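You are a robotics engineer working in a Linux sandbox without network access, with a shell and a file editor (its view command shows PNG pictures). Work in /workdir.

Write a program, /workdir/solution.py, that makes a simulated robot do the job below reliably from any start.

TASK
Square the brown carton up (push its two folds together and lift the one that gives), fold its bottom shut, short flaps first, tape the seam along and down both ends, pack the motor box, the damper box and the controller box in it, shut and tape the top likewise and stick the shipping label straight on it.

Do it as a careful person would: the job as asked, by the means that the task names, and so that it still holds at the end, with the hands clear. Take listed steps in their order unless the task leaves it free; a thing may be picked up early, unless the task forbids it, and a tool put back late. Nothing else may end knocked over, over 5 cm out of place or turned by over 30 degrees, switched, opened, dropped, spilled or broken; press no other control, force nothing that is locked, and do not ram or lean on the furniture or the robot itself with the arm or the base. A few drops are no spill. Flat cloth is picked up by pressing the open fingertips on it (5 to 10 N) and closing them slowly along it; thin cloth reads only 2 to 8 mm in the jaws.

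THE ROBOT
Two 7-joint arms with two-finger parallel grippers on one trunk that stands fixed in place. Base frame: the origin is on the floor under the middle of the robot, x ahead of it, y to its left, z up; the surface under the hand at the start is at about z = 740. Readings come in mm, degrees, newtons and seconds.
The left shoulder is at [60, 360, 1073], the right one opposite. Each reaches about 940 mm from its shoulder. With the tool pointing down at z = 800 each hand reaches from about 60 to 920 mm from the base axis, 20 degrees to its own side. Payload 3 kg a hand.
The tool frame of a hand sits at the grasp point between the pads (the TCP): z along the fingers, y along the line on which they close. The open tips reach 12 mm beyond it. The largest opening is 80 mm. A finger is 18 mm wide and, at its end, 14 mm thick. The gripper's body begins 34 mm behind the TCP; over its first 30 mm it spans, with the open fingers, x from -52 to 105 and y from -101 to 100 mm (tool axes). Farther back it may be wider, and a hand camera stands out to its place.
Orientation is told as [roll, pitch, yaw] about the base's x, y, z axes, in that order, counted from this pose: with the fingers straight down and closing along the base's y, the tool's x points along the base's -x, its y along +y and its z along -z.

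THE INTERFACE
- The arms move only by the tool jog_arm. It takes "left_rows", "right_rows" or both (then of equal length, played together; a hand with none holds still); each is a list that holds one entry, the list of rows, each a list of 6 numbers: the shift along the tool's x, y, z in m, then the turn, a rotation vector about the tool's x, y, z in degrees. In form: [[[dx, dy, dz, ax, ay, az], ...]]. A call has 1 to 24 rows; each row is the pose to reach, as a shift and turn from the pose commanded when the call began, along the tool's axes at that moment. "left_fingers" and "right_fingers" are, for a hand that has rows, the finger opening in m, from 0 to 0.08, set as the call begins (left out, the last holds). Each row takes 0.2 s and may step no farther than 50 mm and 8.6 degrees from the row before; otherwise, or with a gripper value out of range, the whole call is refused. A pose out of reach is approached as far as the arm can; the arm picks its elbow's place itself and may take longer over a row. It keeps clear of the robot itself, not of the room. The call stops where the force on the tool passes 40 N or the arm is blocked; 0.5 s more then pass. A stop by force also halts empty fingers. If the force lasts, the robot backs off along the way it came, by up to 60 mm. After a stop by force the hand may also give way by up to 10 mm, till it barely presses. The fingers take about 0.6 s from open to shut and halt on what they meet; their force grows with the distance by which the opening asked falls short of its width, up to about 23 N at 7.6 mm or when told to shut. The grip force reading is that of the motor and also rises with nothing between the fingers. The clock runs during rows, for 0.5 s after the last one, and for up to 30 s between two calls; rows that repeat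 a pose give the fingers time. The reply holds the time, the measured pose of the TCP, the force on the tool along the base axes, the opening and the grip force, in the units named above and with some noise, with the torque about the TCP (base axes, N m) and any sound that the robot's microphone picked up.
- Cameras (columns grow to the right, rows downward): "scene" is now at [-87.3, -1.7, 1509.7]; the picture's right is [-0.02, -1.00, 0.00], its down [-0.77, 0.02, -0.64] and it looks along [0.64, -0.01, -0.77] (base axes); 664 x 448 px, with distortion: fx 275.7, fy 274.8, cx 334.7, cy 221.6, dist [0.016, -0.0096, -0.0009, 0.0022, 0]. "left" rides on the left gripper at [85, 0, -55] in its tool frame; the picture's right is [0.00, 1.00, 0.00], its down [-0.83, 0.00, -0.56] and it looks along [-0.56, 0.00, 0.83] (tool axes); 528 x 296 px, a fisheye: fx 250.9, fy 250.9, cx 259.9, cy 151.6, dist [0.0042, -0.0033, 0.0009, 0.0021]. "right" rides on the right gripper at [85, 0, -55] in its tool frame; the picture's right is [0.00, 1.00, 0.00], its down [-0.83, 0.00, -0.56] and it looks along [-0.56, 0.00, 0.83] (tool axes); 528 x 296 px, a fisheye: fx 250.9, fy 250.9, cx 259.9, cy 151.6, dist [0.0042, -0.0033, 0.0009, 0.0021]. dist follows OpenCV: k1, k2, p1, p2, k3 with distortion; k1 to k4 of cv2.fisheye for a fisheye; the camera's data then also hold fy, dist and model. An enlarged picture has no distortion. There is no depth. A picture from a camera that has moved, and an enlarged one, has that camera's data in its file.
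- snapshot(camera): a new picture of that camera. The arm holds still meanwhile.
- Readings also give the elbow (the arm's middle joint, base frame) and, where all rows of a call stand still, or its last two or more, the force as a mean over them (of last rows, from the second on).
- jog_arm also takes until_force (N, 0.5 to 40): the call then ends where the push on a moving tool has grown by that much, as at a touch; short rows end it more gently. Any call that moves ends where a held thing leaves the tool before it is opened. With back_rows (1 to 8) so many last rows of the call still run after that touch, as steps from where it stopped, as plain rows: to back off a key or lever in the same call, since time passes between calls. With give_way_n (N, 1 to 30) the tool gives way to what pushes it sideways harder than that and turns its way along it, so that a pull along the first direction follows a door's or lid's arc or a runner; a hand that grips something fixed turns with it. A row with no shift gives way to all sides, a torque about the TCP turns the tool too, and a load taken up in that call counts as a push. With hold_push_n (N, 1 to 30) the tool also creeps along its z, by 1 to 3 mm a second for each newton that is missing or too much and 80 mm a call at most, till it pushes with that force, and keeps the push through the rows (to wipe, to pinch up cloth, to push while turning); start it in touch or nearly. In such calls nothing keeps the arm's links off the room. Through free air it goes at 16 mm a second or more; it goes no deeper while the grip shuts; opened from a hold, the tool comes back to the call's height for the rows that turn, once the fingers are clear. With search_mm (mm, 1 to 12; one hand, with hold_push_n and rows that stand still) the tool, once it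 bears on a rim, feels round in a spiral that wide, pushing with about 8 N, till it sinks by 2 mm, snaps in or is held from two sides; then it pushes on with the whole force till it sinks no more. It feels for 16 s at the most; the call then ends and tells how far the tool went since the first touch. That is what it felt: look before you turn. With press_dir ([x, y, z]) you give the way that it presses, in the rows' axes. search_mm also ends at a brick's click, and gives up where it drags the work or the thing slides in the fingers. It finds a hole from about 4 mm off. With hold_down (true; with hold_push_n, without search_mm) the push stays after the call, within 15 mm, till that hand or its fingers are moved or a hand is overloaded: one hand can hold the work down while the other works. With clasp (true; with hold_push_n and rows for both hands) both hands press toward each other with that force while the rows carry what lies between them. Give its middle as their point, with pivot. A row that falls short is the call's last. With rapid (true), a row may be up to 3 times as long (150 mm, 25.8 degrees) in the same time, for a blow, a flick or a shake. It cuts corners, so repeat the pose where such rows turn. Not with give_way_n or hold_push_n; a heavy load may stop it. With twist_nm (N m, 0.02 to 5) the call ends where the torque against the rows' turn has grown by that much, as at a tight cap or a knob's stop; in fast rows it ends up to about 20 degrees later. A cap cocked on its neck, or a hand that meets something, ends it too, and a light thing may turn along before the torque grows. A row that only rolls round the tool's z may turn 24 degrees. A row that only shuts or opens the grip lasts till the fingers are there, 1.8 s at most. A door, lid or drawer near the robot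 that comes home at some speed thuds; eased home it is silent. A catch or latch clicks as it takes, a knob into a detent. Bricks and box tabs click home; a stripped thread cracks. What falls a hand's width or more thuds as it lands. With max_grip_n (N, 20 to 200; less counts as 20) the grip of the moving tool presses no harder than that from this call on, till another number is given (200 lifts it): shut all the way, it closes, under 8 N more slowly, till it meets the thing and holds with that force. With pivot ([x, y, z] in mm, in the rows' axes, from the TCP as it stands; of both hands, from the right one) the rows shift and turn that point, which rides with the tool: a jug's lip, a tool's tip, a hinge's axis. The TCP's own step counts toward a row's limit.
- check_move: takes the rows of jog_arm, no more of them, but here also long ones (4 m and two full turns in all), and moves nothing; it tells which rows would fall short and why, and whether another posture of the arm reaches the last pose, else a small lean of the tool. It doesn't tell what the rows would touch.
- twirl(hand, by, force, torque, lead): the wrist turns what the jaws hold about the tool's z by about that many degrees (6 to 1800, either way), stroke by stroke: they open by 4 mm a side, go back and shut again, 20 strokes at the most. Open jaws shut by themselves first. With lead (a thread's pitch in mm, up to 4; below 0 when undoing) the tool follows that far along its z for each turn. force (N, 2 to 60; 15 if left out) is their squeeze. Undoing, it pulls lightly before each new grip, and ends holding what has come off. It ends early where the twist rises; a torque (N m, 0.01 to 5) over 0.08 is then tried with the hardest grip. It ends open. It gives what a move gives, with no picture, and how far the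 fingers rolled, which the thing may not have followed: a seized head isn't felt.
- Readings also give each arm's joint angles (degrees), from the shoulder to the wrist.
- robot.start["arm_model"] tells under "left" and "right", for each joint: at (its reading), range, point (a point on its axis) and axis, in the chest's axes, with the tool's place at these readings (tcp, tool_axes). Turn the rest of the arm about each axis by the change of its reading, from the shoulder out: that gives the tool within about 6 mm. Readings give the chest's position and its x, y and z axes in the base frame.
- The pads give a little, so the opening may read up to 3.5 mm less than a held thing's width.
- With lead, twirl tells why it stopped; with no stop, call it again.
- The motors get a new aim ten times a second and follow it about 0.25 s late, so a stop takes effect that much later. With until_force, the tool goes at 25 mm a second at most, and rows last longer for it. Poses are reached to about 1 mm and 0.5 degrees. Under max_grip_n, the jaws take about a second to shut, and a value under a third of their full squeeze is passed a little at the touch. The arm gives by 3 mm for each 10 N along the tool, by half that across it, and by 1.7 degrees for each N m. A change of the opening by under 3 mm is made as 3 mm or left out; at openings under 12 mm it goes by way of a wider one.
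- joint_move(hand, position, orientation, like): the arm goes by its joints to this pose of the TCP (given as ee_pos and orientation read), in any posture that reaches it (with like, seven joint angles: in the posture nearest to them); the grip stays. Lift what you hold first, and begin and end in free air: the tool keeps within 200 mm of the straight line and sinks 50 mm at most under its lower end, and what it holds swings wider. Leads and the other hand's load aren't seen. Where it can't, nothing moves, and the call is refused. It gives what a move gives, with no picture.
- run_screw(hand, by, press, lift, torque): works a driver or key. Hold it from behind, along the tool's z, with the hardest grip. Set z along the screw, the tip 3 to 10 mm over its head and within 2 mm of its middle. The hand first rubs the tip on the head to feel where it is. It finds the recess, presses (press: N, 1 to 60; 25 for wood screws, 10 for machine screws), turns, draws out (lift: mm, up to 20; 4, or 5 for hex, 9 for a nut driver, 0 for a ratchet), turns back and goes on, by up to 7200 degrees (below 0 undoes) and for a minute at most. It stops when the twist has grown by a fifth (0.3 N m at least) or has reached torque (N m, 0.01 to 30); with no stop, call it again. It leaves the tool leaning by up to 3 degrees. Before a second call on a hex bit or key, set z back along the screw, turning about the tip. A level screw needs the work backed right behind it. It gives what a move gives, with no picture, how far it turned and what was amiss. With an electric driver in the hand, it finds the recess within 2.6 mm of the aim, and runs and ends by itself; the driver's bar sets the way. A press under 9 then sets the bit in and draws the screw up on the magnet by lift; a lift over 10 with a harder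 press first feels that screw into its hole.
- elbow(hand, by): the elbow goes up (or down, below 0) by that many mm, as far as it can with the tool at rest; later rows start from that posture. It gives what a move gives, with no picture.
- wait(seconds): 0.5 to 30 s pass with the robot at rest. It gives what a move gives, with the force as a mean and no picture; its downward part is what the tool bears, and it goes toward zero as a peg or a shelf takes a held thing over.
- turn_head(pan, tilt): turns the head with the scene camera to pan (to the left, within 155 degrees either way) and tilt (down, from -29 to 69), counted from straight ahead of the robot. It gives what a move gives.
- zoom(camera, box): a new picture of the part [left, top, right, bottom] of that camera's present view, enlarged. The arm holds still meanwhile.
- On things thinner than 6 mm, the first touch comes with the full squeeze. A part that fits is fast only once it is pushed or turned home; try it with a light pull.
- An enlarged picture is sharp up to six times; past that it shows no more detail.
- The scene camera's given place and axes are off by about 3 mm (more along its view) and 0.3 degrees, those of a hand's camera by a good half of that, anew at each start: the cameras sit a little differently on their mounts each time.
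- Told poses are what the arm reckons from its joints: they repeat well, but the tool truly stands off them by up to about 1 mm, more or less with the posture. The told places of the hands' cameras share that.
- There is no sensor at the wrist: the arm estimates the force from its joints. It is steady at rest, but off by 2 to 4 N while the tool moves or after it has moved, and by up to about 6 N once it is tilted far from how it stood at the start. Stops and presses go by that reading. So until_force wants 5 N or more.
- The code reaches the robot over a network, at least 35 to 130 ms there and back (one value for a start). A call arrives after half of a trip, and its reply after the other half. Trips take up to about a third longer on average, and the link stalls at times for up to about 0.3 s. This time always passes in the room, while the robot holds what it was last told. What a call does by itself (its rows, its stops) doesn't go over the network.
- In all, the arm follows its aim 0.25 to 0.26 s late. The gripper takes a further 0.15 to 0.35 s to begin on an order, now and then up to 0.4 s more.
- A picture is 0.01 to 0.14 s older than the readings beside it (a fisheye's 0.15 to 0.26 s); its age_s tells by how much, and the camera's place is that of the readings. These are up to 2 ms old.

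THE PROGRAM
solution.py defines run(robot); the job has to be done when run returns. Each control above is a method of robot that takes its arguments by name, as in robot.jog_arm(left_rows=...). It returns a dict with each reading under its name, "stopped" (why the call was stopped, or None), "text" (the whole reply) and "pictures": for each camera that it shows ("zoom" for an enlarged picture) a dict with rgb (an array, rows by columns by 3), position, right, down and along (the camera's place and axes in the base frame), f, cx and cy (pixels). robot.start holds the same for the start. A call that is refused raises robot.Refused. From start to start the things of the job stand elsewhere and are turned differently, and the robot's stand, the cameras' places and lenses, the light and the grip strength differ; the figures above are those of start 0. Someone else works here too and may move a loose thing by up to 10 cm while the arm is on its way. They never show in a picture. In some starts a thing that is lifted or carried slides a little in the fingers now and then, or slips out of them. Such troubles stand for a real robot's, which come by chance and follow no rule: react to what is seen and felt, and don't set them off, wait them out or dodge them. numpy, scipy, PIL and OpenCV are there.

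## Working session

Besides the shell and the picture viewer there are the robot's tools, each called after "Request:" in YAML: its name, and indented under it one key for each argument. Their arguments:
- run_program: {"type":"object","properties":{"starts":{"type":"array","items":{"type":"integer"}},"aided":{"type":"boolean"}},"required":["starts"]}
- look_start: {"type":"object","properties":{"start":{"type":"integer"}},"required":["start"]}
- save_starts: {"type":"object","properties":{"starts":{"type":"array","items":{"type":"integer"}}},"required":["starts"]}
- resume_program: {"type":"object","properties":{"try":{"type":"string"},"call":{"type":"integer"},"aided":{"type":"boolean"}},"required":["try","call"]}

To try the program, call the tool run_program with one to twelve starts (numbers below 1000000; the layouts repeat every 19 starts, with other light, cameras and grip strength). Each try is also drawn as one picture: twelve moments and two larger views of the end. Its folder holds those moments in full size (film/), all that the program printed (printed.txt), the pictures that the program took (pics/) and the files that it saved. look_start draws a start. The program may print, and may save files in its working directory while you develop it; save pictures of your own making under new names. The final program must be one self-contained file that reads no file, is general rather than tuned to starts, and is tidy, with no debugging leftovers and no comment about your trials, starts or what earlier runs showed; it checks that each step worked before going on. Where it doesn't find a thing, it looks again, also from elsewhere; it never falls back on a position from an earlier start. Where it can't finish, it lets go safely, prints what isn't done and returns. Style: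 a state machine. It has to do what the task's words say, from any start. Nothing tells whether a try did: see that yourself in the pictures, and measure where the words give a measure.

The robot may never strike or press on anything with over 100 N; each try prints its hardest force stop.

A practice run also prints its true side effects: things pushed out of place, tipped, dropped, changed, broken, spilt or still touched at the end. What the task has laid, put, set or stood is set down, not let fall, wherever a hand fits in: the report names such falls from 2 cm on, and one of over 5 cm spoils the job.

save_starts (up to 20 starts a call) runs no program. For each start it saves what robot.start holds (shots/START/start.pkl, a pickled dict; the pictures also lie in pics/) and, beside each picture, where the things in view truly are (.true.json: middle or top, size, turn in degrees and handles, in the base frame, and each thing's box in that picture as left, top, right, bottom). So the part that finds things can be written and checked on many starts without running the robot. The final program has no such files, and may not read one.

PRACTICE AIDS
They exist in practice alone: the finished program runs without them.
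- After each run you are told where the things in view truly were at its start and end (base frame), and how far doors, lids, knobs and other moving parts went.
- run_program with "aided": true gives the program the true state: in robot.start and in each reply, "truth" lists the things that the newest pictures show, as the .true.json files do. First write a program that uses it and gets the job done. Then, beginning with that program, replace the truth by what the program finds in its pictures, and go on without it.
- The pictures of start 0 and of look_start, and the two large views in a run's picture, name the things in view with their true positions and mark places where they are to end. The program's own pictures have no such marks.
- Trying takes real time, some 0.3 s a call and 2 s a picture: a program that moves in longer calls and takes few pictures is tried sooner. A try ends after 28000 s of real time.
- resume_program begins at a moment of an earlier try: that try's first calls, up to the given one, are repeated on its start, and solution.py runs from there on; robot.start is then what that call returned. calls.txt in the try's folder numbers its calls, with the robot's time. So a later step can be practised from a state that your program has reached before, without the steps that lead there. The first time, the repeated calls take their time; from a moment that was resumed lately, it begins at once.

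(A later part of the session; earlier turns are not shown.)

Request:
run_program:
  starts: [188,189,190,191,192,193,194,195,196,197]

```text
start 188: the program ran to its end; ended at 1042 s after 455 calls; force stops 0; side effects: none; picture: runs/126_start188/film.png
truly, at the start (base frame, mm): brown carton middle [465.0, -240.0, 742.0], turned -90.0 degrees; motor box middle [637.0, -131.0, 765.0], turned -54.0 degrees; brown carton inside top [420.0, -240.0, 818.0], turned -90.0 degrees; damper box middle [384.0, 66.0, 757.0], turned -169.0 degrees; controller box middle [460.0, -72.0, 755.0], turned 76.0 degrees; shipping label middle [590.0, 5.0, 815.0], turned -90.0 degrees; label feeder middle [616.0, 5.0, 777.0], turned -90.0 degrees; brown carton back wall middle [465.0, -390.0, 751.0], turned to 178.0 degrees (shut 90.0, open 0.0); brown carton back bottom flap middle [376.0, -390.0, 751.0], turned to 0.0 degrees (shut 90.0, open 0.0); brown carton back top flap middle [554.0, -390.0, 751.0], turned to 0.0 degrees (shut 90.0, open 0.0); brown carton left top flap middle [550.0, -205.0, 748.0], turned to 0.0 degrees (shut 90.0, open 0.0); brown carton left wall middle [465.0, -205.0, 748.0], turned to 2.0 degrees (shut 90.0, open 0.0); red tape gun middle [499.0, -628.0, 769.0], turned 5.0 degrees; landing cloth middle [445.0, 239.0, 760.0], its own corners [[471.0, 339.0, 741.0], [506.0, 260.0, 756.0], [476.0, 188.0, 782.0], [328.0, 276.0, 741.0]], 23% lying open; brown carton front top flap middle [554.0, -240.0, 742.0], turned to 0.0 degrees (shut 90.0, open 0.0); brown carton front bottom flap middle [376.0, -240.0, 742.0], turned to 0.0 degrees (shut 90.0, open 0.0)
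truly, at the end (base frame, mm): brown carton middle [551.0, -345.0, 792.0], turned -150.0 degrees; motor box middle [488.0, -245.0, 768.0], turned -60.0 degrees; brown carton inside top [513.0, -279.0, 748.0], turned -150.0 degrees; damper box middle [523.0, -305.0, 761.0], turned 29.0 degrees; controller box middle [497.0, -260.0, 808.0], turned 120.0 degrees; shipping label middle [490.0, -253.0, 845.0], turned 120.0 degrees; brown carton right top flap middle [446.0, -315.0, 837.0], turned to 93.4 degrees (shut 90.0, open 0.0); brown carton front top flap middle [532.0, -312.0, 843.0], turned to 90.2 degrees (shut 90.0, open 0.0); lens filter tin middle [395.0, 575.0, 761.0], turned -90.0 degrees; spare battery middle [395.0, 670.0, 762.0], turned -90.0 degrees; brown carton right wall middle [413.0, -336.0, 792.0], turned to 87.5 degrees (shut 90.0, open 0.0); spare battery middle [500.0, 623.0, 762.0], turned -90.0 degrees; brown carton back top flap middle [488.0, -248.0, 843.0], turned to 90.4 degrees (shut 90.0, open 0.0); spare motor middle [395.0, 480.0, 763.0], turned -90.0 degrees; wind meter middle [500.0, 528.0, 760.0], turned -90.0 degrees; red tape gun middle [499.0, -627.0, 769.0], turned 5.0 degrees
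truly, parts that move: brown carton back wall turns from 90 (shut) to 0 (open) degrees: 178 at the start, 45 to 178 on the way, 92.5 at the end; brown carton back bottom flap turns from 90 (shut) to 0 (open) degrees: 0 at the start, -2.1 to 90.4 on the way, 90 at the end; brown carton back top flap turns from 90 (shut) to 0 (open) degrees: 0 at the start, -79.6 to 90.4 on the way, 90.4 at the end; brown carton left top flap turns from 90 (shut) to 0 (open) degrees: 0 at the start, 0 to 157.9 on the way, 92.5 at the end; brown carton left wall turns from 90 (shut) to 0 (open) degrees: 2 at the start, 2 to 135 on the way, 87.5 at the end; brown carton front top flap turns from 90 (shut) to 0 (open) degrees: 0 at the start, -80.8 to 90.4 on the way, 90.2 at the end; brown carton front bottom flap turns from 90 (shut) to 0 (open) degrees: 0 at the start, 0 to 90.4 on the way, 90 at the end; brown carton left bottom flap turns from 90 (shut) to 0 (open) degrees: 0 at the start, 0 to 157.8 on the way, 89.7 at the end
All done.

start 189: the program ran to its end; ended at 1167 s after 480 calls; force stops 0; side effects: none; picture: runs/126_start189/film.png
truly, at the start (base frame, mm): brown carton middle [523.0, -67.0, 742.0], turned -86.0 degrees; motor box middle [333.0, 97.0, 765.0], turned 139.0 degrees; brown carton inside top [479.0, -71.0, 818.0], turned -86.0 degrees; damper box middle [363.0, 200.0, 757.0], turned 145.0 degrees; controller box middle [476.0, 135.0, 755.0], turned -130.0 degrees; shipping label middle [619.0, 131.0, 815.0], turned -54.0 degrees; brown carton back wall middle [534.0, -217.0, 751.0], turned to 178.0 degrees (shut 90.0, open 0.0); brown carton back top flap middle [623.0, -210.0, 751.0], turned to 0.0 degrees (shut 90.0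, open 0.0); brown carton front top flap middle [612.0, -61.0, 742.0], turned to 0.0 degrees (shut 90.0, open 0.0); brown carton left wall middle [520.0, -32.0, 748.0], turned to 2.0 degrees (shut 90.0, open 0.0); carton leaflet middle [792.0, -168.0, 873.0], turned -92.0 degrees; brown carton left top flap middle [605.0, -26.0, 748.0], turned to 0.0 degrees (shut 90.0, open 0.0); brown carton back bottom flap middle [446.0, -224.0, 751.0], turned to 0.0 degrees (shut 90.0, open 0.0); brown carton front bottom flap middle [435.0, -74.0, 742.0], turned to 0.0 degrees (shut 90.0, open 0.0); brown carton left bottom flap middle [436.0, -39.0, 748.0], turned to 0.0 degrees (shut 90.0, open 0.0); landing cloth middle [445.0, 389.0, 760.0], its own corners [[471.0, 489.0, 741.0], [506.0, 409.0, 756.0], [476.0, 338.0, 782.0], [328.0, 425.0, 741.0]], 23% lying open
truly, at the end (base frame, mm): brown carton middle [555.0, -163.0, 792.0], turned -145.0 degrees; motor box middle [485.0, -68.0, 768.0], turned 125.0 degrees; brown carton inside top [511.0, -100.0, 748.0], turned -145.0 degrees; damper box middle [525.0, -124.0, 761.0], turned 34.0 degrees; controller box middle [494.0, -80.0, 808.0], turned -55.0 degrees; shipping label middle [488.0, -79.0, 845.0], turned 125.0 degrees; spare motor middle [395.0, 630.0, 763.0], turned -90.0 degrees; red tape gun middle [509.0, -466.0, 769.0], turned 26.0 degrees; lens filter tin middle [395.0, 725.0, 761.0], turned -90.0 degrees; wind meter middle [500.0, 678.0, 760.0], turned -90.0 degrees; spare battery middle [500.0, 773.0, 762.0], turned -90.0 degrees; spare battery middle [395.0, 820.0, 762.0], turned -90.0 degrees; landing cloth middle [445.0, 389.0, 760.0], its own corners [[471.0, 489.0, 741.0], [506.0, 409.0, 756.0],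 [476.0, 338.0, 782.0], [328.0, 425.0, 741.0]], 23% lying open
truly, parts that move: brown carton back wall turns from 90 (shut) to 0 (open) degrees: 178 at the start, 45 to 178 on the way, 92.5 at the end; brown carton back top flap turns from 90 (shut) to 0 (open) degrees: 0 at the start, -80.5 to 90.4 on the way, 90.4 at the end; brown carton front top flap turns from 90 (shut) to 0 (open) degrees: 0 at the start, -81.2 to 90.4 on the way, 90.2 at the end; brown carton left wall turns from 90 (shut) to 0 (open) degrees: 2 at the start, 2 to 135 on the way, 87.5 at the end; brown carton left top flap turns from 90 (shut) to 0 (open) degrees: 0 at the start, 0 to 158.1 on the way, 92.6 at the end; brown carton back bottom flap turns from 90 (shut) to 0 (open) degrees: 0 at the start, -2.3 to 90.4 on the way, 90 at the end; brown carton front bottom flap turns from 90 (shut) to 0 (open) degrees: 0 at the start, 0 to 90.4 on the way, 90 at the end; brown carton left bottom flap turns from 90 (shut) to 0 (open) degrees: 0 at the start, 0 to 159 on the way, 90.2 at the end
clear_table: stopped in row 4 (right hand): the force on the tool changed by as much as was asked; the commanded pose now lies on the row's line, as far along as the tool got
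The label is askew.
All done.

start 190: the program ran to its end; ended at 1068 s after 480 calls; force stops 0; side effects: none; picture: runs/126_start190/film.png
truly, at the start (base frame, mm): brown carton middle [576.0, -64.0, 742.0], turned -103.0 degrees; motor box middle [430.0, 62.0, 765.0], turned 165.0 degrees; brown carton inside top [532.0, -54.0, 818.0], turned -103.0 degrees; damper box middle [417.0, 157.0, 757.0], turned -59.0 degrees; controller box middle [529.0, 243.0, 755.0], turned 60.0 degrees; shipping label middle [680.0, 153.0, 815.0], turned -53.0 degrees; brown carton back top flap middle [630.0, -230.0, 751.0], turned to 0.0 degrees (shut 90.0, open 0.0); brown carton back wall middle [543.0, -210.0, 751.0], turned to 178.0 degrees (shut 90.0, open 0.0); carton leaflet middle [846.0, -156.0, 873.0], turned -85.0 degrees; brown carton front top flap middle [663.0, -83.0, 742.0], turned to 0.0 degrees (shut 90.0, open 0.0); brown carton left top flap middle [666.0, -48.0, 748.0], turned to 0.0 degrees (shut 90.0, open 0.0); brown carton left wall middle [584.0, -30.0, 748.0], turned to 2.0 degrees (shut 90.0, open 0.0); brown carton back bottom flap middle [456.0, -190.0, 751.0], turned to 0.0 degrees (shut 90.0, open 0.0); label feeder middle [701.0, 168.0, 777.0], turned -53.0 degrees; landing cloth middle [495.0, 389.0, 760.0], its own corners [[521.0, 489.0, 741.0], [556.0, 410.0, 756.0], [526.0, 338.0, 782.0], [378.0, 426.0, 741.0]], 23% lying open; brown carton front bottom flap middle [489.0, -44.0, 742.0], turned to 0.0 degrees (shut 90.0, open 0.0)
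truly, at the end (base frame, mm): brown carton middle [586.0, -182.0, 792.0], turned -145.0 degrees; motor box middle [514.0, -83.0, 768.0], turned 125.0 degrees; brown carton inside top [543.0, -119.0, 748.0], turned -145.0 degrees; damper box middle [552.0, -138.0, 761.0], turned 34.0 degrees; controller box middle [524.0, -96.0, 808.0], turned 125.0 degrees; shipping label middle [517.0, -92.0, 845.0], turned 124.0 degrees; spare motor middle [445.0, 630.0, 763.0], turned -90.0 degrees; lens filter tin middle [445.0, 725.0, 761.0], turned -90.0 degrees; red tape gun middle [559.0, -460.0, 769.0], turned 15.0 degrees; wind meter middle [550.0, 678.0, 760.0], turned -90.0 degrees; spare battery middle [445.0, 820.0, 762.0], turned -90.0 degrees; spare battery middle [550.0, 773.0, 762.0], turned -90.0 degrees; landing cloth middle [495.0, 389.0, 760.0], its own corners [[521.0, 489.0, 741.0], [556.0, 410.0, 756.0], [526.0, 338.0, 782.0], [378.0, 426.0, 741.0]], 23% lying open; brown carton right top flap middle [478.0, -162.0, 837.0], turned to 92.9 degrees (shut 90.0, open 0.0)
truly, parts that move: brown carton back top flap turns from 90 (shut) to 0 (open) degrees: 0 at the start, -79.9 to 90.4 on the way, 90.3 at the end; brown carton back wall turns from 90 (shut) to 0 (open) degrees: 178 at the start, 45 to 178 on the way, 92.5 at the end; brown carton front top flap turns from 90 (shut) to 0 (open) degrees: 0 at the start, -81.3 to 90.4 on the way, 90.2 at the end; brown carton left top flap turns from 90 (shut) to 0 (open) degrees: 0 at the start, 0 to 158.4 on the way, 92.9 at the end; brown carton left wall turns from 90 (shut) to 0 (open) degrees: 2 at the start, 2 to 135 on the way, 87.5 at the end; brown carton back bottom flap turns from 90 (shut) to 0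 (open) degrees: 0 at the start, -2.2 to 90.4 on the way, 90 at the end; brown carton front bottom flap turns from 90 (shut) to 0 (open) degrees: 0 at the start, 0 to 90.4 on the way, 90 at the end; brown carton left bottom flap turns from 90 (shut) to 0 (open) degrees: 0 at the start, 0 to 159.7 on the way, 90.3 at the end
pack: stopped in row 9 (right hand): the held thing left the tool; the commanded pose is now the measured one
pack: the controller box has moved
All done.

start 191: the program ran to its end; ended at 1044 s after 458 calls; force stops 1, the hardest at 40 N; side effects: none; picture: runs/126_start191/film.png
truly, at the start (base frame, mm): brown carton middle [431.0, -106.0, 742.0], turned -86.0 degrees; motor box middle [466.0, 61.0, 765.0], turned -87.0 degrees; brown carton inside top [387.0, -109.0, 818.0], turned -86.0 degrees; damper box middle [433.0, 173.0, 757.0], turned -52.0 degrees; controller box middle [552.0, 187.0, 755.0], turned 121.0 degrees; shipping label middle [674.0, 153.0, 815.0], turned -73.0 degrees; landing cloth middle [495.0, 389.0, 760.0], its own corners [[521.0, 489.0, 741.0], [556.0, 409.0, 756.0], [526.0, 338.0, 782.0], [378.0, 425.0, 741.0]], 23% lying open; label feeder middle [699.0, 161.0, 777.0], turned -73.0 degrees; brown carton back top flap middle [529.0, -250.0, 751.0], turned to 0.0 degrees (shut 90.0, open 0.0); brown carton back wall middle [440.0, -256.0, 751.0], turned to 178.0 degrees (shut 90.0, open 0.0); brown carton front top flap middle [520.0, -101.0, 742.0], turned to 0.0 degrees (shut 90.0, open 0.0); brown carton back bottom flap middle [352.0, -261.0, 751.0], turned to 0.0 degrees (shut 90.0, open 0.0); brown carton left top flap middle [514.0, -66.0, 748.0], turned to 0.0 degrees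 (shut 90.0, open 0.0); brown carton left wall middle [429.0, -71.0, 748.0], turned to 2.0 degrees (shut 90.0, open 0.0); brown carton front bottom flap middle [343.0, -112.0, 742.0], turned to 0.0 degrees (shut 90.0, open 0.0); brown carton left bottom flap middle [344.0, -76.0, 748.0], turned to 0.0 degrees (shut 90.0, open 0.0)
truly, at the end (base frame, mm): brown carton middle [567.0, -166.0, 792.0], turned -146.0 degrees; motor box middle [499.0, -67.0, 768.0], turned -146.0 degrees; brown carton inside top [524.0, -102.0, 748.0], turned -146.0 degrees; damper box middle [536.0, -123.0, 761.0], turned -147.0 degrees; controller box middle [510.0, -84.0, 808.0], turned -55.0 degrees; shipping label middle [499.0, -79.0, 845.0], turned 124.0 degrees; spare motor middle [445.0, 630.0, 763.0], turned -90.0 degrees; lens filter tin middle [445.0, 725.0, 761.0], turned -90.0 degrees; red tape gun middle [594.0, -468.0, 769.0], turned 2.0 degrees; wind meter middle [550.0, 678.0, 760.0], turned -90.0 degrees; spare battery middle [445.0, 820.0, 762.0], turned -90.0 degrees; spare battery middle [550.0, 773.0, 762.0], turned -90.0 degrees; landing cloth middle [495.0, 389.0, 760.0], its own corners [[521.0, 489.0, 741.0], [556.0, 409.0, 756.0], [526.0, 338.0, 782.0], [378.0, 425.0, 741.0]], 23% lying open
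truly, parts that move: brown carton back top flap turns from 90 (shut) to 0 (open) degrees: 0 at the start, -79.8 to 90.4 on the way, 90.4 at the end; brown carton back wall turns from 90 (shut) to 0 (open) degrees: 178 at the start, 45 to 178 on the way, 92.5 at the end; brown carton front top flap turns from 90 (shut) to 0 (open) degrees: 0 at the start, -80.6 to 90.4 on the way, 90.3 at the end; brown carton back bottom flap turns from 90 (shut) to 0 (open) degrees: 0 at the start, -2.2 to 90.4 on the way, 90 at the end; brown carton left top flap turns from 90 (shut) to 0 (open) degrees: 0 at the start, 0 to 158.6 on the way, 93 at the end; brown carton left wall turns from 90 (shut) to 0 (open) degrees: 2 at the start, 2 to 135 on the way, 87.5 at the end; brown carton front bottom flap turns from 90 (shut) to 0 (open) degrees: 0 at the start, 0 to 90.4 on the way, 90 at the end; brown carton left bottom flap turns from 90 (shut) to 0 (open) degrees: 0 at the start, 0 to 158.2 on the way, 89.8 at the end
slide_carton: stopped in row 3 (right hand): the force on the tool passed its limit at 40 N (the readings are from after the stop); the commanded pose is now the measured one
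All done.

start 192: the program ran to its end; ended at 988 s after 434 calls; force stops 0; side effects: none; picture: runs/126_start192/film.png
truly, at the start (base frame, mm): brown carton middle [423.0, -188.0, 742.0], turned -91.0 degrees; motor box middle [383.0, -15.0, 765.0], turned -86.0 degrees; brown carton inside top [379.0, -188.0, 818.0], turned -91.0 degrees; damper box middle [543.0, -23.0, 757.0], turned 125.0 degrees; controller box middle [412.0, 149.0, 755.0], turned 49.0 degrees; shipping label middle [595.0, 102.0, 815.0], turned -96.0 degrees; brown carton back top flap middle [509.0, -340.0, 751.0], turned to 0.0 degrees (shut 90.0, open 0.0); brown carton back wall middle [421.0, -338.0, 751.0], turned to 178.0 degrees (shut 90.0, open 0.0); brown carton front top flap middle [512.0, -190.0, 742.0], turned to 0.0 degrees (shut 90.0, open 0.0); brown carton left top flap middle [509.0, -155.0, 748.0], turned to 0.0 degrees (shut 90.0, open 0.0); brown carton back bottom flap middle [332.0, -337.0, 751.0], turned to 0.0 degrees (shut 90.0, open 0.0); brown carton left wall middle [424.0, -153.0, 748.0], turned to 2.0 degrees (shut 90.0, open 0.0); label feeder middle [621.0, 100.0, 777.0], turned -96.0 degrees; brown carton front bottom flap middle [335.0, -187.0, 742.0], turned to 0.0 degrees (shut 90.0, open 0.0); brown carton left bottom flap middle [339.0, -152.0, 748.0], turned to 0.0 degrees (shut 90.0, open 0.0); red tape gun middle [518.0, -567.0, 769.0], turned 5.0 degrees
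truly, at the end (base frame, mm): brown carton middle [592.0, -287.0, 792.0], turned -150.0 degrees; motor box middle [531.0, -186.0, 768.0], turned 31.0 degrees; brown carton inside top [553.0, -221.0, 748.0], turned -150.0 degrees; damper box middle [564.0, -243.0, 761.0], turned 30.0 degrees; controller box middle [538.0, -199.0, 808.0], turned 121.0 degrees; shipping label middle [530.0, -195.0, 845.0], turned 120.0 degrees; lens filter tin middle [395.0, 625.0, 761.0], turned -90.0 degrees; spare motor middle [395.0, 530.0, 763.0], turned -90.0 degrees; brown carton right top flap middle [486.0, -258.0, 839.0], turned to 90.3 degrees (shut 90.0, open 0.0); red tape gun middle [523.0, -568.0, 769.0], turned 3.0 degrees; wind meter middle [500.0, 578.0, 760.0], turned -90.0 degrees; spare battery middle [395.0, 720.0, 762.0], turned -90.0 degrees; spare battery middle [500.0, 673.0, 762.0], turned -90.0 degrees; brown carton right wall middle [454.0, -278.0, 792.0], turned to 87.5 degrees (shut 90.0, open 0.0); brown carton front top flap middle [573.0, -254.0, 843.0], turned to 90.2 degrees (shut 90.0, open 0.0); brown carton back top flap middle [528.0, -191.0, 843.0], turned to 90.3 degrees (shut 90.0, open 0.0)
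truly, parts that move: brown carton back top flap turns from 90 (shut) to 0 (open) degrees: 0 at the start, -78.6 to 90.4 on the way, 90.3 at the end; brown carton back wall turns from 90 (shut) to 0 (open) degrees: 178 at the start, 45 to 178 on the way, 92.5 at the end; brown carton front top flap turns from 90 (shut) to 0 (open) degrees: 0 at the start, -81.8 to 90.3 on the way, 90.2 at the end; brown carton left top flap turns from 90 (shut) to 0 (open) degrees: 0 at the start, 0 to 163.8 on the way, 96 at the end; brown carton back bottom flap turns from 90 (shut) to 0 (open) degrees: 0 at the start, -2.1 to 90.4 on the way, 90 at the end; brown carton left wall turns from 90 (shut) to 0 (open) degrees: 2 at the start, 2 to 135 on the way, 87.5 at the end; brown carton front bottom flap turns from 90 (shut) to 0 (open) degrees: 0 at the start, 0 to 90.3 on the way, 90 at the end; brown carton left bottom flap turns from 90 (shut) to 0 (open) degrees: 0 at the start, 0 to 151.9 on the way, 89.7 at the end
All done.

start 193: the program ran to its end; ended at 966 s after 432 calls; force stops 0; side effects: none; picture: runs/126_start193/film.png
truly, at the start (base frame, mm): brown carton middle [587.0, -268.0, 742.0], turned -88.0 degrees; motor box middle [621.0, 96.0, 765.0], turned 26.0 degrees; brown carton inside top [543.0, -269.0, 818.0], turned -88.0 degrees; damper box middle [525.0, 32.0, 757.0], turned 79.0 degrees; controller box middle [577.0, -67.0, 755.0], turned 75.0 degrees; shipping label middle [754.0, 33.0, 815.0], turned -80.0 degrees; brown carton front bottom flap middle [499.0, -270.0, 742.0], turned to 0.0 degrees (shut 90.0, open 0.0); brown carton left bottom flap middle [502.0, -235.0, 748.0], turned to 0.0 degrees (shut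 90.0, open 0.0); brown carton back bottom flap middle [503.0, -420.0, 751.0], turned to 0.0 degrees (shut 90.0, open 0.0); landing cloth middle [595.0, 239.0, 760.0], its own corners [[621.0, 339.0, 741.0], [656.0, 260.0, 756.0], [626.0, 188.0, 782.0], [478.0, 276.0, 741.0]], 23% lying open; brown carton left wall middle [586.0, -233.0, 748.0], turned to 2.0 degrees (shut 90.0, open 0.0); brown carton back wall middle [592.0, -418.0, 751.0], turned to 178.0 degrees (shut 90.0, open 0.0); label feeder middle [780.0, 38.0, 777.0], turned -80.0 degrees; brown carton left top flap middle [671.0, -230.0, 748.0], turned to 0.0 degrees (shut 90.0, open 0.0); brown carton front top flap middle [676.0, -265.0, 742.0], turned to 0.0 degrees (shut 90.0, open 0.0); brown carton back top flap middle [680.0, -415.0, 751.0], turned to 0.0 degrees (shut 90.0, open 0.0)
truly, at the end (base frame, mm): brown carton middle [615.0, -330.0, 792.0], turned -155.0 degrees; motor box middle [560.0, -221.0, 768.0], turned -155.0 degrees; brown carton inside top [583.0, -260.0, 748.0], turned -155.0 degrees; damper box middle [589.0, -282.0, 761.0], turned -156.0 degrees; controller box middle [568.0, -237.0, 808.0], turned -65.0 degrees; shipping label middle [559.0, -230.0, 845.0], turned 116.0 degrees; brown carton right top flap middle [512.0, -290.0, 837.0], turned to 92.8 degrees (shut 90.0, open 0.0); brown carton right wall middle [478.0, -308.0, 792.0], turned to 87.5 degrees (shut 90.0, open 0.0); brown carton front top flap middle [599.0, -295.0, 843.0], turned to 90.2 degrees (shut 90.0, open 0.0); lens filter tin middle [545.0, 575.0, 761.0], turned -90.0 degrees; spare battery middle [545.0, 670.0, 762.0], turned -90.0 degrees; brown carton back top flap middle [561.0, -227.0,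 843.0], turned to 90.3 degrees (shut 90.0, open 0.0); spare motor middle [545.0, 480.0, 763.0], turned -90.0 degrees; spare battery middle [650.0, 623.0, 762.0], turned -90.0 degrees; brown carton left top flap middle [648.0, -232.0, 838.0], turned to 92.3 degrees (shut 90.0, open 0.0); wind meter middle [650.0, 528.0, 760.0], turned -90.0 degrees
truly, parts that move: brown carton front bottom flap turns from 90 (shut) to 0 (open) degrees: 0 at the start, 0 to 90.4 on the way, 90 at the end; brown carton left bottom flap turns from 90 (shut) to 0 (open) degrees: 0 at the start, 0 to 158.4 on the way, 89.7 at the end; brown carton back bottom flap turns from 90 (shut) to 0 (open) degrees: 0 at the start, -2 to 90.4 on the way, 90 at the end; brown carton left wall turns from 90 (shut) to 0 (open) degrees: 2 at the start, 2 to 135 on the way, 87.5 at the end; brown carton back wall turns from 90 (shut) to 0 (open) degrees: 178 at the start, 45 to 178 on the way, 92.5 at the end; brown carton left top flap turns from 90 (shut) to 0 (open) degrees: 0 at the start, 0 to 157.7 on the way, 92.3 at the end; brown carton front top flap turns from 90 (shut) to 0 (open) degrees: 0 at the start, -81.2 to 90.4 on the way, 90.2 at the end; brown carton back top flap turns from 90 (shut) to 0 (open) degrees: 0 at the start, -79.1 to 90.4 on the way, 90.3 at the end
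All done.

start 194: the program ran to its end; ended at 1132 s after 490 calls; force stops 0; side effects: none; picture: runs/126_start194/film.png
truly, at the start (base frame, mm): brown carton middle [579.0, -89.0, 742.0], turned -70.0 degrees; motor box middle [551.0, 87.0, 765.0], turned -105.0 degrees; brown carton inside top [537.0, -105.0, 818.0], turned -70.0 degrees; damper box middle [463.0, 248.0, 757.0], turned -79.0 degrees; controller box middle [570.0, 234.0, 755.0], turned -155.0 degrees; shipping label middle [751.0, 125.0, 815.0], turned -87.0 degrees; landing cloth middle [545.0, 389.0, 760.0], its own corners [[571.0, 489.0, 741.0], [606.0, 410.0, 756.0], [576.0, 338.0, 782.0], [428.0, 426.0, 741.0]], 23% lying open; brown carton back wall middle [630.0, -230.0, 751.0], turned to 178.0 degrees (shut 90.0, open 0.0); brown carton back bottom flap middle [546.0, -261.0, 751.0], turned to 0.0 degrees (shut 90.0, open 0.0); brown carton back top flap middle [714.0, -200.0, 751.0], turned to 0.0 degrees (shut 90.0, open 0.0); brown carton front bottom flap middle [495.0, -120.0, 742.0], turned to 0.0 degrees (shut 90.0, open 0.0); brown carton left wall middle [567.0, -56.0, 748.0], turned to 2.0 degrees (shut 90.0, open 0.0); brown carton left bottom flap middle [487.0, -85.0, 748.0], turned to 0.0 degrees (shut 90.0, open 0.0); brown carton front top flap middle [663.0, -59.0, 742.0], turned to 0.0 degrees (shut 90.0, open 0.0); brown carton left top flap middle [647.0, -27.0, 748.0], turned to 0.0 degrees (shut 90.0, open 0.0); red tape gun middle [649.0, -423.0, 769.0], turned 12.0 degrees
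truly, at the end (base frame, mm): brown carton middle [597.0, -142.0, 792.0], turned -145.0 degrees; motor box middle [526.0, -46.0, 768.0], turned -56.0 degrees; brown carton inside top [553.0, -79.0, 748.0], turned -145.0 degrees; damper box middle [564.0, -101.0, 761.0], turned 34.0 degrees; controller box middle [537.0, -62.0, 808.0], turned -55.0 degrees; shipping label middle [526.0, -54.0, 845.0], turned 125.0 degrees; spare motor middle [495.0, 630.0, 763.0], turned -90.0 degrees; lens filter tin middle [495.0, 725.0, 761.0], turned -90.0 degrees; wind meter middle [600.0, 678.0, 760.0], turned -90.0 degrees; spare battery middle [495.0, 820.0, 762.0], turned -90.0 degrees; red tape gun middle [652.0, -425.0, 769.0], turned 10.0 degrees; landing cloth middle [545.0, 389.0, 760.0], its own corners [[571.0, 489.0, 741.0], [606.0, 410.0, 756.0], [576.0, 338.0, 782.0], [428.0, 426.0, 741.0]], 23% lying open; spare battery middle [600.0, 773.0, 762.0], turned -90.0 degrees
truly, parts that move: brown carton back wall turns from 90 (shut) to 0 (open) degrees: 178 at the start, 45 to 178 on the way, 92.5 at the end; brown carton back bottom flap turns from 90 (shut) to 0 (open) degrees: 0 at the start, -2.2 to 90.3 on the way, 90 at the end; brown carton back top flap turns from 90 (shut) to 0 (open) degrees: 0 at the start, -80.9 to 90.4 on the way, 90.4 at the end; brown carton front bottom flap turns from 90 (shut) to 0 (open) degrees: 0 at the start, 0 to 90.4 on the way, 90 at the end; brown carton left wall turns from 90 (shut) to 0 (open) degrees: 2 at the start, 2 to 135 on the way, 87.5 at the end; brown carton left bottom flap turns from 90 (shut) to 0 (open) degrees: 0 at the start, 0 to 163 on the way, 92.5 at the end; brown carton front top flap turns from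 90 (shut) to 0 (open) degrees: 0 at the start, -79.8 to 90.4 on the way, 90.2 at the end; brown carton left top flap turns from 90 (shut) to 0 (open) degrees: 0 at the start, 0 to 157.6 on the way, 92.4 at the end
pack: stopped in row 5 (right hand): the force on the tool changed by as much as was asked; the commanded pose now lies on the row's line, as far along as the tool got
pack: stopped in row 24 (right hand): the held thing left the tool; the commanded pose is now the measured one
All done.

start 195: the program ran to its end; ended at 999 s after 451 calls; force stops 0; side effects: none; picture: runs/126_start195/film.png
truly, at the start (base frame, mm): brown carton middle [605.0, -264.0, 742.0], turned -85.0 degrees; motor box middle [489.0, -48.0, 765.0], turned 121.0 degrees; brown carton inside top [561.0, -268.0, 818.0], turned -85.0 degrees; damper box middle [478.0, 47.0, 757.0], turned 40.0 degrees; controller box middle [583.0, 98.0, 755.0], turned 84.0 degrees; shipping label middle [697.0, -33.0, 815.0], turned -106.0 degrees; brown carton back bottom flap middle [529.0, -421.0, 751.0], turned to 0.0 degrees (shut 90.0, open 0.0); landing cloth middle [545.0, 239.0, 760.0], its own corners [[571.0, 339.0, 741.0], [606.0, 260.0, 756.0], [576.0, 188.0, 782.0], [428.0, 276.0, 741.0]], 23% lying open; brown carton back wall middle [618.0, -414.0, 751.0], turned to 178.0 degrees (shut 90.0, open 0.0); brown carton front bottom flap middle [517.0, -272.0, 742.0], turned to 0.0 degrees (shut 90.0, open 0.0); label feeder middle [723.0, -40.0, 777.0], turned -106.0 degrees; brown carton left bottom flap middle [518.0, -236.0, 748.0], turned to 0.0 degrees (shut 90.0, open 0.0); brown carton back top flap middle [706.0, -406.0, 751.0], turned to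 0.0 degrees (shut 90.0, open 0.0); brown carton left wall middle [603.0, -229.0, 748.0], turned to 2.0 degrees (shut 90.0, open 0.0); red tape gun middle [603.0, -654.0, 769.0], turned 11.0 degrees; brown carton front top flap middle [694.0, -257.0, 742.0], turned to 0.0 degrees (shut 90.0, open 0.0)
truly, at the end (base frame, mm): brown carton middle [585.0, -328.0, 792.0], turned -155.0 degrees; motor box middle [530.0, -221.0, 768.0], turned -65.0 degrees; brown carton inside top [553.0, -258.0, 748.0], turned -155.0 degrees; damper box middle [559.0, -282.0, 761.0], turned -155.0 degrees; controller box middle [537.0, -236.0, 808.0], turned -64.0 degrees; shipping label middle [528.0, -231.0, 845.0], turned 116.0 degrees; brown carton right top flap middle [482.0, -289.0, 837.0], turned to 93.4 degrees (shut 90.0, open 0.0); brown carton front top flap middle [569.0, -293.0, 843.0], turned to 90.2 degrees (shut 90.0, open 0.0); lens filter tin middle [495.0, 575.0, 761.0], turned -90.0 degrees; spare battery middle [495.0, 670.0, 762.0], turned -90.0 degrees; brown carton right wall middle [448.0, -306.0, 792.0], turned to 87.5 degrees (shut 90.0, open 0.0); spare motor middle [495.0, 480.0, 763.0], turned -90.0 degrees; brown carton back top flap middle [531.0, -226.0, 843.0], turned to 90.3 degrees (shut 90.0, open 0.0); spare battery middle [600.0, 623.0, 762.0], turned -90.0 degrees; wind meter middle [600.0, 528.0, 760.0], turned -90.0 degrees; red tape gun middle [611.0, -653.0, 769.0], turned 10.0 degrees
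truly, parts that move: brown carton back bottom flap turns from 90 (shut) to 0 (open) degrees: 0 at the start, -2 to 90.4 on the way, 90 at the end; brown carton back wall turns from 90 (shut) to 0 (open) degrees: 178 at the start, 45 to 178 on the way, 92.5 at the end; brown carton front bottom flap turns from 90 (shut) to 0 (open) degrees: 0 at the start, 0 to 90.4 on the way, 90 at the end; brown carton left bottom flap turns from 90 (shut) to 0 (open) degrees: 0 at the start, 0 to 159 on the way, 89.9 at the end; brown carton back top flap turns from 90 (shut) to 0 (open) degrees: 0 at the start, -79.3 to 90.4 on the way, 90.3 at the end; brown carton left wall turns from 90 (shut) to 0 (open) degrees: 2 at the start, 2 to 135 on the way, 87.5 at the end; brown carton front top flap turns from 90 (shut) to 0 (open) degrees: 0 at the start, -80.3 to 90.4 on the way, 90.2 at the end; brown carton right bottom flap turns from 90 (shut) to 0 (open) degrees: -0 at the start, -0 to 157.9 on the way, 89.8 at the end
All done.

start 196: the program ran to its end; ended at 1087 s after 479 calls; force stops 0; side effects: none; picture: runs/126_start196/film.png
truly, at the start (base frame, mm): brown carton middle [763.0, -236.0, 742.0], turned -91.0 degrees; motor box middle [605.0, -23.0, 765.0], turned 107.0 degrees; brown carton inside top [718.0, -235.0, 818.0], turned -91.0 degrees; damper box middle [589.0, 74.0, 757.0], turned -15.0 degrees; controller box middle [708.0, -13.0, 755.0], turned 90.0 degrees; shipping label middle [832.0, -17.0, 815.0], turned -96.0 degrees; brown carton front bottom flap middle [674.0, -235.0, 742.0], turned to 0.0 degrees (shut 90.0, open 0.0); brown carton left bottom flap middle [678.0, -200.0, 748.0], turned to 0.0 degrees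 (shut 90.0, open 0.0); brown carton back bottom flap middle [673.0, -385.0, 751.0], turned to 0.0 degrees (shut 90.0, open 0.0); landing cloth middle [645.0, 239.0, 760.0], its own corners [[671.0, 339.0, 741.0], [706.0, 259.0, 756.0], [676.0, 188.0, 782.0], [528.0, 275.0, 741.0]], 23% lying open; brown carton left wall middle [763.0, -201.0, 748.0], turned to 2.0 degrees (shut 90.0, open 0.0); brown carton back wall middle [761.0, -386.0, 751.0], turned to 178.0 degrees (shut 90.0, open 0.0); brown carton left top flap middle [848.0, -201.0, 748.0], turned to 0.0 degrees (shut 90.0, open 0.0); brown carton front top flap middle [852.0, -237.0, 742.0], turned to 0.0 degrees (shut 90.0, open 0.0); brown carton back top flap middle [850.0, -387.0, 751.0], turned to 0.0 degrees (shut 90.0, open 0.0); label feeder middle [858.0, -20.0, 777.0], turned -96.0 degrees
truly, at the end (base frame, mm): brown carton middle [648.0, -337.0, 792.0], turned -170.0 degrees; motor box middle [627.0, -220.0, 768.0], turned -81.0 degrees; brown carton inside top [635.0, -261.0, 748.0], turned -170.0 degrees; damper box middle [638.0, -286.0, 761.0], turned -170.0 degrees; controller box middle [630.0, -237.0, 808.0], turned -81.0 degrees; shipping label middle [626.0, -226.0, 845.0], turned 99.0 degrees; brown carton right top flap middle [559.0, -273.0, 837.0], turned to 92.7 degrees (shut 90.0, open 0.0); brown carton front top flap middle [641.0, -299.0, 843.0], turned to 90.2 degrees (shut 90.0, open 0.0); brown carton right wall middle [522.0, -281.0, 792.0], turned to 87.5 degrees (shut 90.0, open 0.0); lens filter tin middle [595.0, 575.0, 761.0], turned -90.0 degrees; spare battery middle [595.0, 670.0, 762.0], turned -90.0 degrees; spare motor middle [595.0, 480.0, 763.0], turned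 -90.0 degrees; brown carton back top flap middle [622.0, -224.0, 843.0], turned to 90.3 degrees (shut 90.0, open 0.0)
truly, parts that move: brown carton front bottom flap turns from 90 (shut) to 0 (open) degrees: 0 at the start, 0 to 90.4 on the way, 90 at the end; brown carton left bottom flap turns from 90 (shut) to 0 (open) degrees: 0 at the start, 0 to 158.1 on the way, 89.7 at the end; brown carton back bottom flap turns from 90 (shut) to 0 (open) degrees: 0 at the start, -2.1 to 90.4 on the way, 90 at the end; brown carton left wall turns from 90 (shut) to 0 (open) degrees: 2 at the start, 2 to 135 on the way, 87.5 at the end; brown carton back wall turns from 90 (shut) to 0 (open) degrees: 178 at the start, 45 to 178 on the way, 92.5 at the end; brown carton left top flap turns from 90 (shut) to 0 (open) degrees: 0 at the start, 0 to 157 on the way, 92 at the end; brown carton front top flap turns from 90 (shut) to 0 (open) degrees: 0 at the start, -80.4 to 90.4 on the way, 90.2 at the end; brown carton back top flap turns from 90 (shut) to 0 (open) degrees: 0 at the start, -79.6 to 90.4 on the way, 90.3 at the end
tape: stopped in row 5 (right hand): the held thing left the tool; the commanded pose is now the measured one
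All done.

start 197: the program ran to its end; ended at 1656 s after 727 calls; force stops 0; side effects: none; picture: runs/126_start197/film.png
truly, at the start (base frame, mm): brown carton middle [513.0, -38.0, 742.0], turned -84.0 degrees; motor box middle [549.0, 139.0, 765.0], turned 103.0 degrees; brown carton inside top [468.0, -43.0, 818.0], turned -84.0 degrees; damper box middle [426.0, 315.0, 757.0], turned -177.0 degrees; controller box middle [436.0, 162.0, 755.0], turned -165.0 degrees; shipping label middle [638.0, 178.0, 815.0], turned -85.0 degrees; brown carton back wall middle [529.0, -187.0, 751.0], turned to 178.0 degrees (shut 90.0, open 0.0); brown carton back top flap middle [618.0, -177.0, 751.0], turned to 0.0 degrees (shut 90.0, open 0.0); brown carton back bottom flap middle [441.0, -197.0, 751.0], turned to 0.0 degrees (shut 90.0, open 0.0); label feeder middle [663.0, 181.0, 777.0], turned -85.0 degrees; brown carton front top flap middle [601.0, -28.0, 742.0], turned to 0.0 degrees (shut 90.0, open 0.0); red tape gun middle [598.0, -372.0, 769.0], turned 4.0 degrees; landing cloth middle [495.0, 439.0, 760.0], its own corners [[521.0, 539.0, 741.0], [556.0, 459.0, 756.0], [526.0, 388.0, 782.0], [378.0, 475.0, 741.0]], 23% lying open; brown carton left wall middle [509.0, -3.0, 748.0], turned to 2.0 degrees (shut 90.0, open 0.0); brown carton left top flap middle [593.0, 6.0, 748.0], turned to 0.0 degrees (shut 90.0, open 0.0); brown carton front bottom flap middle [424.0, -48.0, 742.0], turned to 0.0 degrees (shut 90.0, open 0.0)
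truly, at the end (base frame, mm): brown carton middle [537.0, -161.0, 866.0], turned 20.0 degrees; motor box middle [541.0, 254.0, 765.0], turned 89.0 degrees; brown carton inside top [510.0, -89.0, 911.0], turned 20.0 degrees; damper box middle [426.0, 315.0, 757.0], turned -177.0 degrees; controller box middle [494.0, -486.0, 755.0], turned 137.0 degrees; shipping label middle [638.0, 178.0, 815.0], turned -85.0 degrees; spare motor middle [445.0, 680.0, 763.0], turned -90.0 degrees; lens filter tin middle [445.0, 775.0, 761.0], turned -90.0 degrees; landing cloth middle [495.0, 439.0, 760.0], its own corners [[521.0, 539.0, 741.0], [556.0, 459.0, 756.0], [526.0, 388.0, 782.0], [378.0, 475.0, 741.0]], 23% lying open; wind meter middle [550.0, 728.0, 760.0], turned -90.0 degrees; red tape gun middle [608.0, -398.0, 775.0], turned 5.0 degrees; brown carton front bottom flap middle [524.0, -125.0, 917.0], turned to 90.2 degrees (shut 90.0, open 0.0); brown carton left bottom flap middle [445.0, -115.0, 912.0], turned to 92.2 degrees (shut 90.0, open 0.0); spare battery middle [550.0, 823.0, 762.0], turned -90.0 degrees
truly, parts that move: brown carton back wall turns from 90 (shut) to 0 (open) degrees: 178 at the start, 45 to 178 on the way, 92.6 at the end; brown carton back top flap turns from 90 (shut) to 0 (open) degrees: 0 at the start, -0.9 to 4.2 on the way, 0.8 at the end; brown carton back bottom flap turns from 90 (shut) to 0 (open) degrees: 0 at the start, -2.4 to 90.4 on the way, 90.1 at the end; brown carton front top flap turns from 90 (shut) to 0 (open) degrees: 0 at the start, -2.4 to 2.4 on the way, 2 at the end; brown carton left wall turns from 90 (shut) to 0 (open) degrees: 2 at the start, 2 to 135 on the way, 87.4 at the end; brown carton left top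 flap turns from 90 (shut) to 0 (open) degrees: 0 at the start, 0 to 0 on the way, 0 at the end; brown carton front bottom flap turns from 90 (shut) to 0 (open) degrees: 0 at the start, 0 to 90.4 on the way, 90.2 at the end; brown carton left bottom flap turns from 90 (shut) to 0 (open) degrees: 0 at the start, 0 to 158.2 on the way, 92.2 at the end
clear_table: the motor box is not held at the right place
clear_table: the motor box is not held at the right place
clear_table: the motor box is not held at the right place
clear_table: the motor box is not held at the right place
clear_table: the motor box is not held at the right place
tape: a pose was out of reach
tape: a pose was out of reach
tape: a pose was out of reach
tape: a pose was out of reach
tape: a pose was out of reach
tape: a pose was out of reach
tape: a pose was out of reach
tape: a pose was out of reach
tape: a pose was out of reach
tape: a pose was out of reach
tape: stopped in row 5 (right hand): the force on the tool changed by as much as was asked; the commanded pose now lies on the row's line, as far along as the tool got
tape: stopped in row 5 (right hand): the force on the tool changed by as much as was asked; the commanded pose now lies on the row's line, as far along as the tool got
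Not done: tape the bottom, turn the carton upright, pack the motor box, pack the damper box, pack the controller box, fold the top shut, tape the top, stick the label on
```

```bash
cd /workdir && awk '{printf "%s:%s:%s ", $1, substr($4,1,3), $2}' runs/126_start197/calls.txt | cut -c1-4200; echo; ls runs/126_start197/pics | grep zoom.png | head -70 | cut -c1-3 | tr '\n' ' '
```

```text
1:joi:2.4 2:joi:5.1 3:zoo:5.1 4:joi:10.0 5:joi:13.0 6:zoo:13.0 7:zoo:13.1 8:joi:16.4 9:joi:18.6 10:zoo:18.6 11:joi:46.7 12:jog:48.0 13:zoo:48.0 14:jog:49.5 15:jog:51.6 16:jog:53.1 17:zoo:53.2 18:jog:55.2 19:jog:57.3 20:joi:60.2 21:zoo:60.3 22:joi:66.1 23:joi:68.6 24:zoo:68.6 25:zoo:68.7 26:joi:74.1 27:joi:76.1 28:jog:78.0 29:zoo:78.1 30:jog:79.4 31:jog:81.6 32:jog:83.3 33:zoo:83.4 34:jog:85.4 35:jog:87.3 36:joi:90.2 37:zoo:90.3 38:joi:95.7 39:joi:98.9 40:zoo:99.0 41:zoo:99.0 42:joi:104.3 43:joi:107.1 44:jog:109.0 45:zoo:109.1 46:jog:110.5 47:jog:112.6 48:jog:114.2 49:zoo:114.2 50:jog:116.2 51:jog:118.2 52:joi:121.1 53:zoo:121.1 54:joi:126.2 55:joi:129.5 56:zoo:129.5 57:zoo:129.6 58:joi:134.2 59:joi:136.2 60:jog:137.4 61:zoo:137.4 62:jog:138.8 63:jog:140.9 64:jog:143.0 65:zoo:143.0 66:jog:145.1 67:jog:147.0 68:joi:150.7 69:zoo:150.8 70:joi:156.9 71:joi:159.4 72:zoo:159.4 73:zoo:159.5 74:joi:165.1 75:joi:168.1 76:jog:170.0 77:zoo:170.0 78:jog:171.4 79:jog:173.6 80:jog:175.1 81:zoo:175.2 82:jog:177.2 83:jog:179.2 84:joi:182.0 85:zoo:182.0 86:joi:187.6 87:joi:190.9 88:zoo:191.0 89:zoo:191.0 90:joi:195.9 91:joi:198.0 92:jog:199.1 93:zoo:199.2 94:jog:200.6 95:jog:202.8 96:jog:204.8 97:jog:208.8 98:jog:210.1 99:jog:211.7 100:jog:212.8 101:jog:214.8 102:joi:224.3 103:jog:225.4 104:zoo:225.5 105:jog:226.9 106:jog:229.0 107:jog:230.6 108:jog:235.9 109:jog:238.3 110:jog:239.7 111:jog:241.1 112:jog:242.3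 113:jog:244.3 114:joi:246.6 115:joi:249.1 116:zoo:249.1 117:zoo:249.2 118:joi:255.0 119:joi:258.5 120:jog:260.4 121:jog:262.0 122:jog:264.9 123:jog:267.0 124:jog:269.0 125:joi:272.7 126:joi:276.8 127:zoo:276.8 128:zoo:276.9 129:joi:281.2 130:joi:282.2 131:jog:283.9 132:jog:285.5 133:jog:286.6 134:jog:289.4 135:jog:292.5 136:jog:296.6 137:jog:301.2 138:jog:303.9 139:jog:306.4 140:jog:309.1 141:jog:311.9 142:wai:320.4 143:jog:325.0 144:jog:326.1 145:joi:328.2 146:joi:333.8 147:zoo:333.9 148:zoo:333.9 149:joi:338.2 150:joi:341.2 151:jog:343.0 152:jog:345.9 153:jog:347.4 154:jog:352.8 155:jog:354.9 156:jog:356.3 157:jog:357.8 158:jog:359.2 159:jog:360.3 160:joi:361.7 161:joi:363.5 162:zoo:363.5 163:zoo:363.6 164:joi:369.4 165:joi:371.1 166:jog:373.0 167:jog:375.5 168:jog:378.7 169:jog:384.0 170:wai:388.6 171:jog:392.1 172:jog:393.5 173:joi:396.2 174:joi:397.9 175:zoo:397.9 176:zoo:398.0 177:joi:400.5 178:joi:401.8 179:jog:403.2 180:jog:405.8 181:jog:407.4 182:jog:412.7 183:jog:414.4 184:jog:416.0 185:jog:417.3 186:jog:418.5 187:joi:422.1 188:joi:423.8 189:zoo:423.8 190:zoo:423.9 191:joi:426.8 192:joi:428.5 193:jog:430.1 194:jog:432.5 195:jog:437.4 196:wai:441.0 197:jog:443.7 198:jog:444.9 199:joi:446.6 200:joi:448.5 201:zoo:448.5 202:zoo:448.6 203:joi:451.3 204:jog:452.7 205:zoo:452.7 206:joi:456.9 207:jog:457.9 208:jog:461.3 209:jog:462.4 210:jog:464.8 211:jog:466.3 212:jog:468.7 213:jog:470.2 214:jog:475.6 215:jog:479.0 216:jog:480.5 217:jog:482.6 218:jog:485.6 219:jog:488.5 220:jog:491.7 221:jog:493.8 222:jog:496.4 223:jog:499.7 224:jog:501.7 225:jog:507.0 226:jog:512.4 227:jog:514.3 228:jog:516.2 229:jog:517.4 230:jog:522.7 231:jog:523.8 232:jog:525.6 233:jog:527.1 234:jog:528.3 235:jog:529.6 236:jog:531.7 237:joi:534.8 238:jog:537.1 239:jog:538.6 240:joi:542.5 241:zoo:542.6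 242:joi:547.1 243:joi:550.4 244:zoo:550.4 245:zoo:550.5 246:joi:554.2 247:joi:557.0 248:zoo:557.1 249:joi:560.6 250:zoo:560.6 251:joi:562.6 252:jog:563.8 253:zoo:563.8 254:joi:569.1 255:jog:570.0 256:jog:573.4 257:jog:574.5 258:jog:576.8 259:jog:578.4 260:jog:580.7 261:jog:582.3 262:jog:587.8 263:jog:591.1 264:jog:592.6 265:jog:594.8 266:jog:597.7 267:jog:600.7 268:jog:603.8 269:jog:606.0 270:jog:608.5 271:jog:611.6 272:jog:613.6 273:jog:618.9 274:jog:624.2 275:jog:626.0 276:jog:627.7 277:jog:628.9 278:jog:634.2 279:jog:635.2 280:jog:636.9 281:jog:638.5 282:jog:639.6 283:jog:641.1 284:jog:643.9 285:joi:647.0 286:jog:649.5 287:jog:651.0 288:joi:654.5 289:zoo:654.6 290:joi:658.2 291:joi:660.7 292:zoo:660.7 293:zoo:660.8 294:joi:663.9 295:joi:666.5 296:zoo:666.5 297:joi:669.4 298:zoo:669.4 299:joi:673.6 300:jog:674.7 301:zoo:674.8 302:joi:679.3 303:jog:680.2 304:jog:683.6 305:jog:684.7 306:jog:687.1 307:jog:688.6 308:jog:691.0 309:jog:692.5 310:jog:698.0 311:jog:701.

004 008 009 013 017 022 027 031 032 037 042 047 051 052 057 062 067 071 072 077 082 087 091 092 097 101 106 110 111 116 129 142 143 155 156 178 179 195 196 210 211 225 226 238 239 242 281 285 286 289 291 294 333 336 337 340 342 345 384 387 388 391 393 396 434 437 438 442 444 447 
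```

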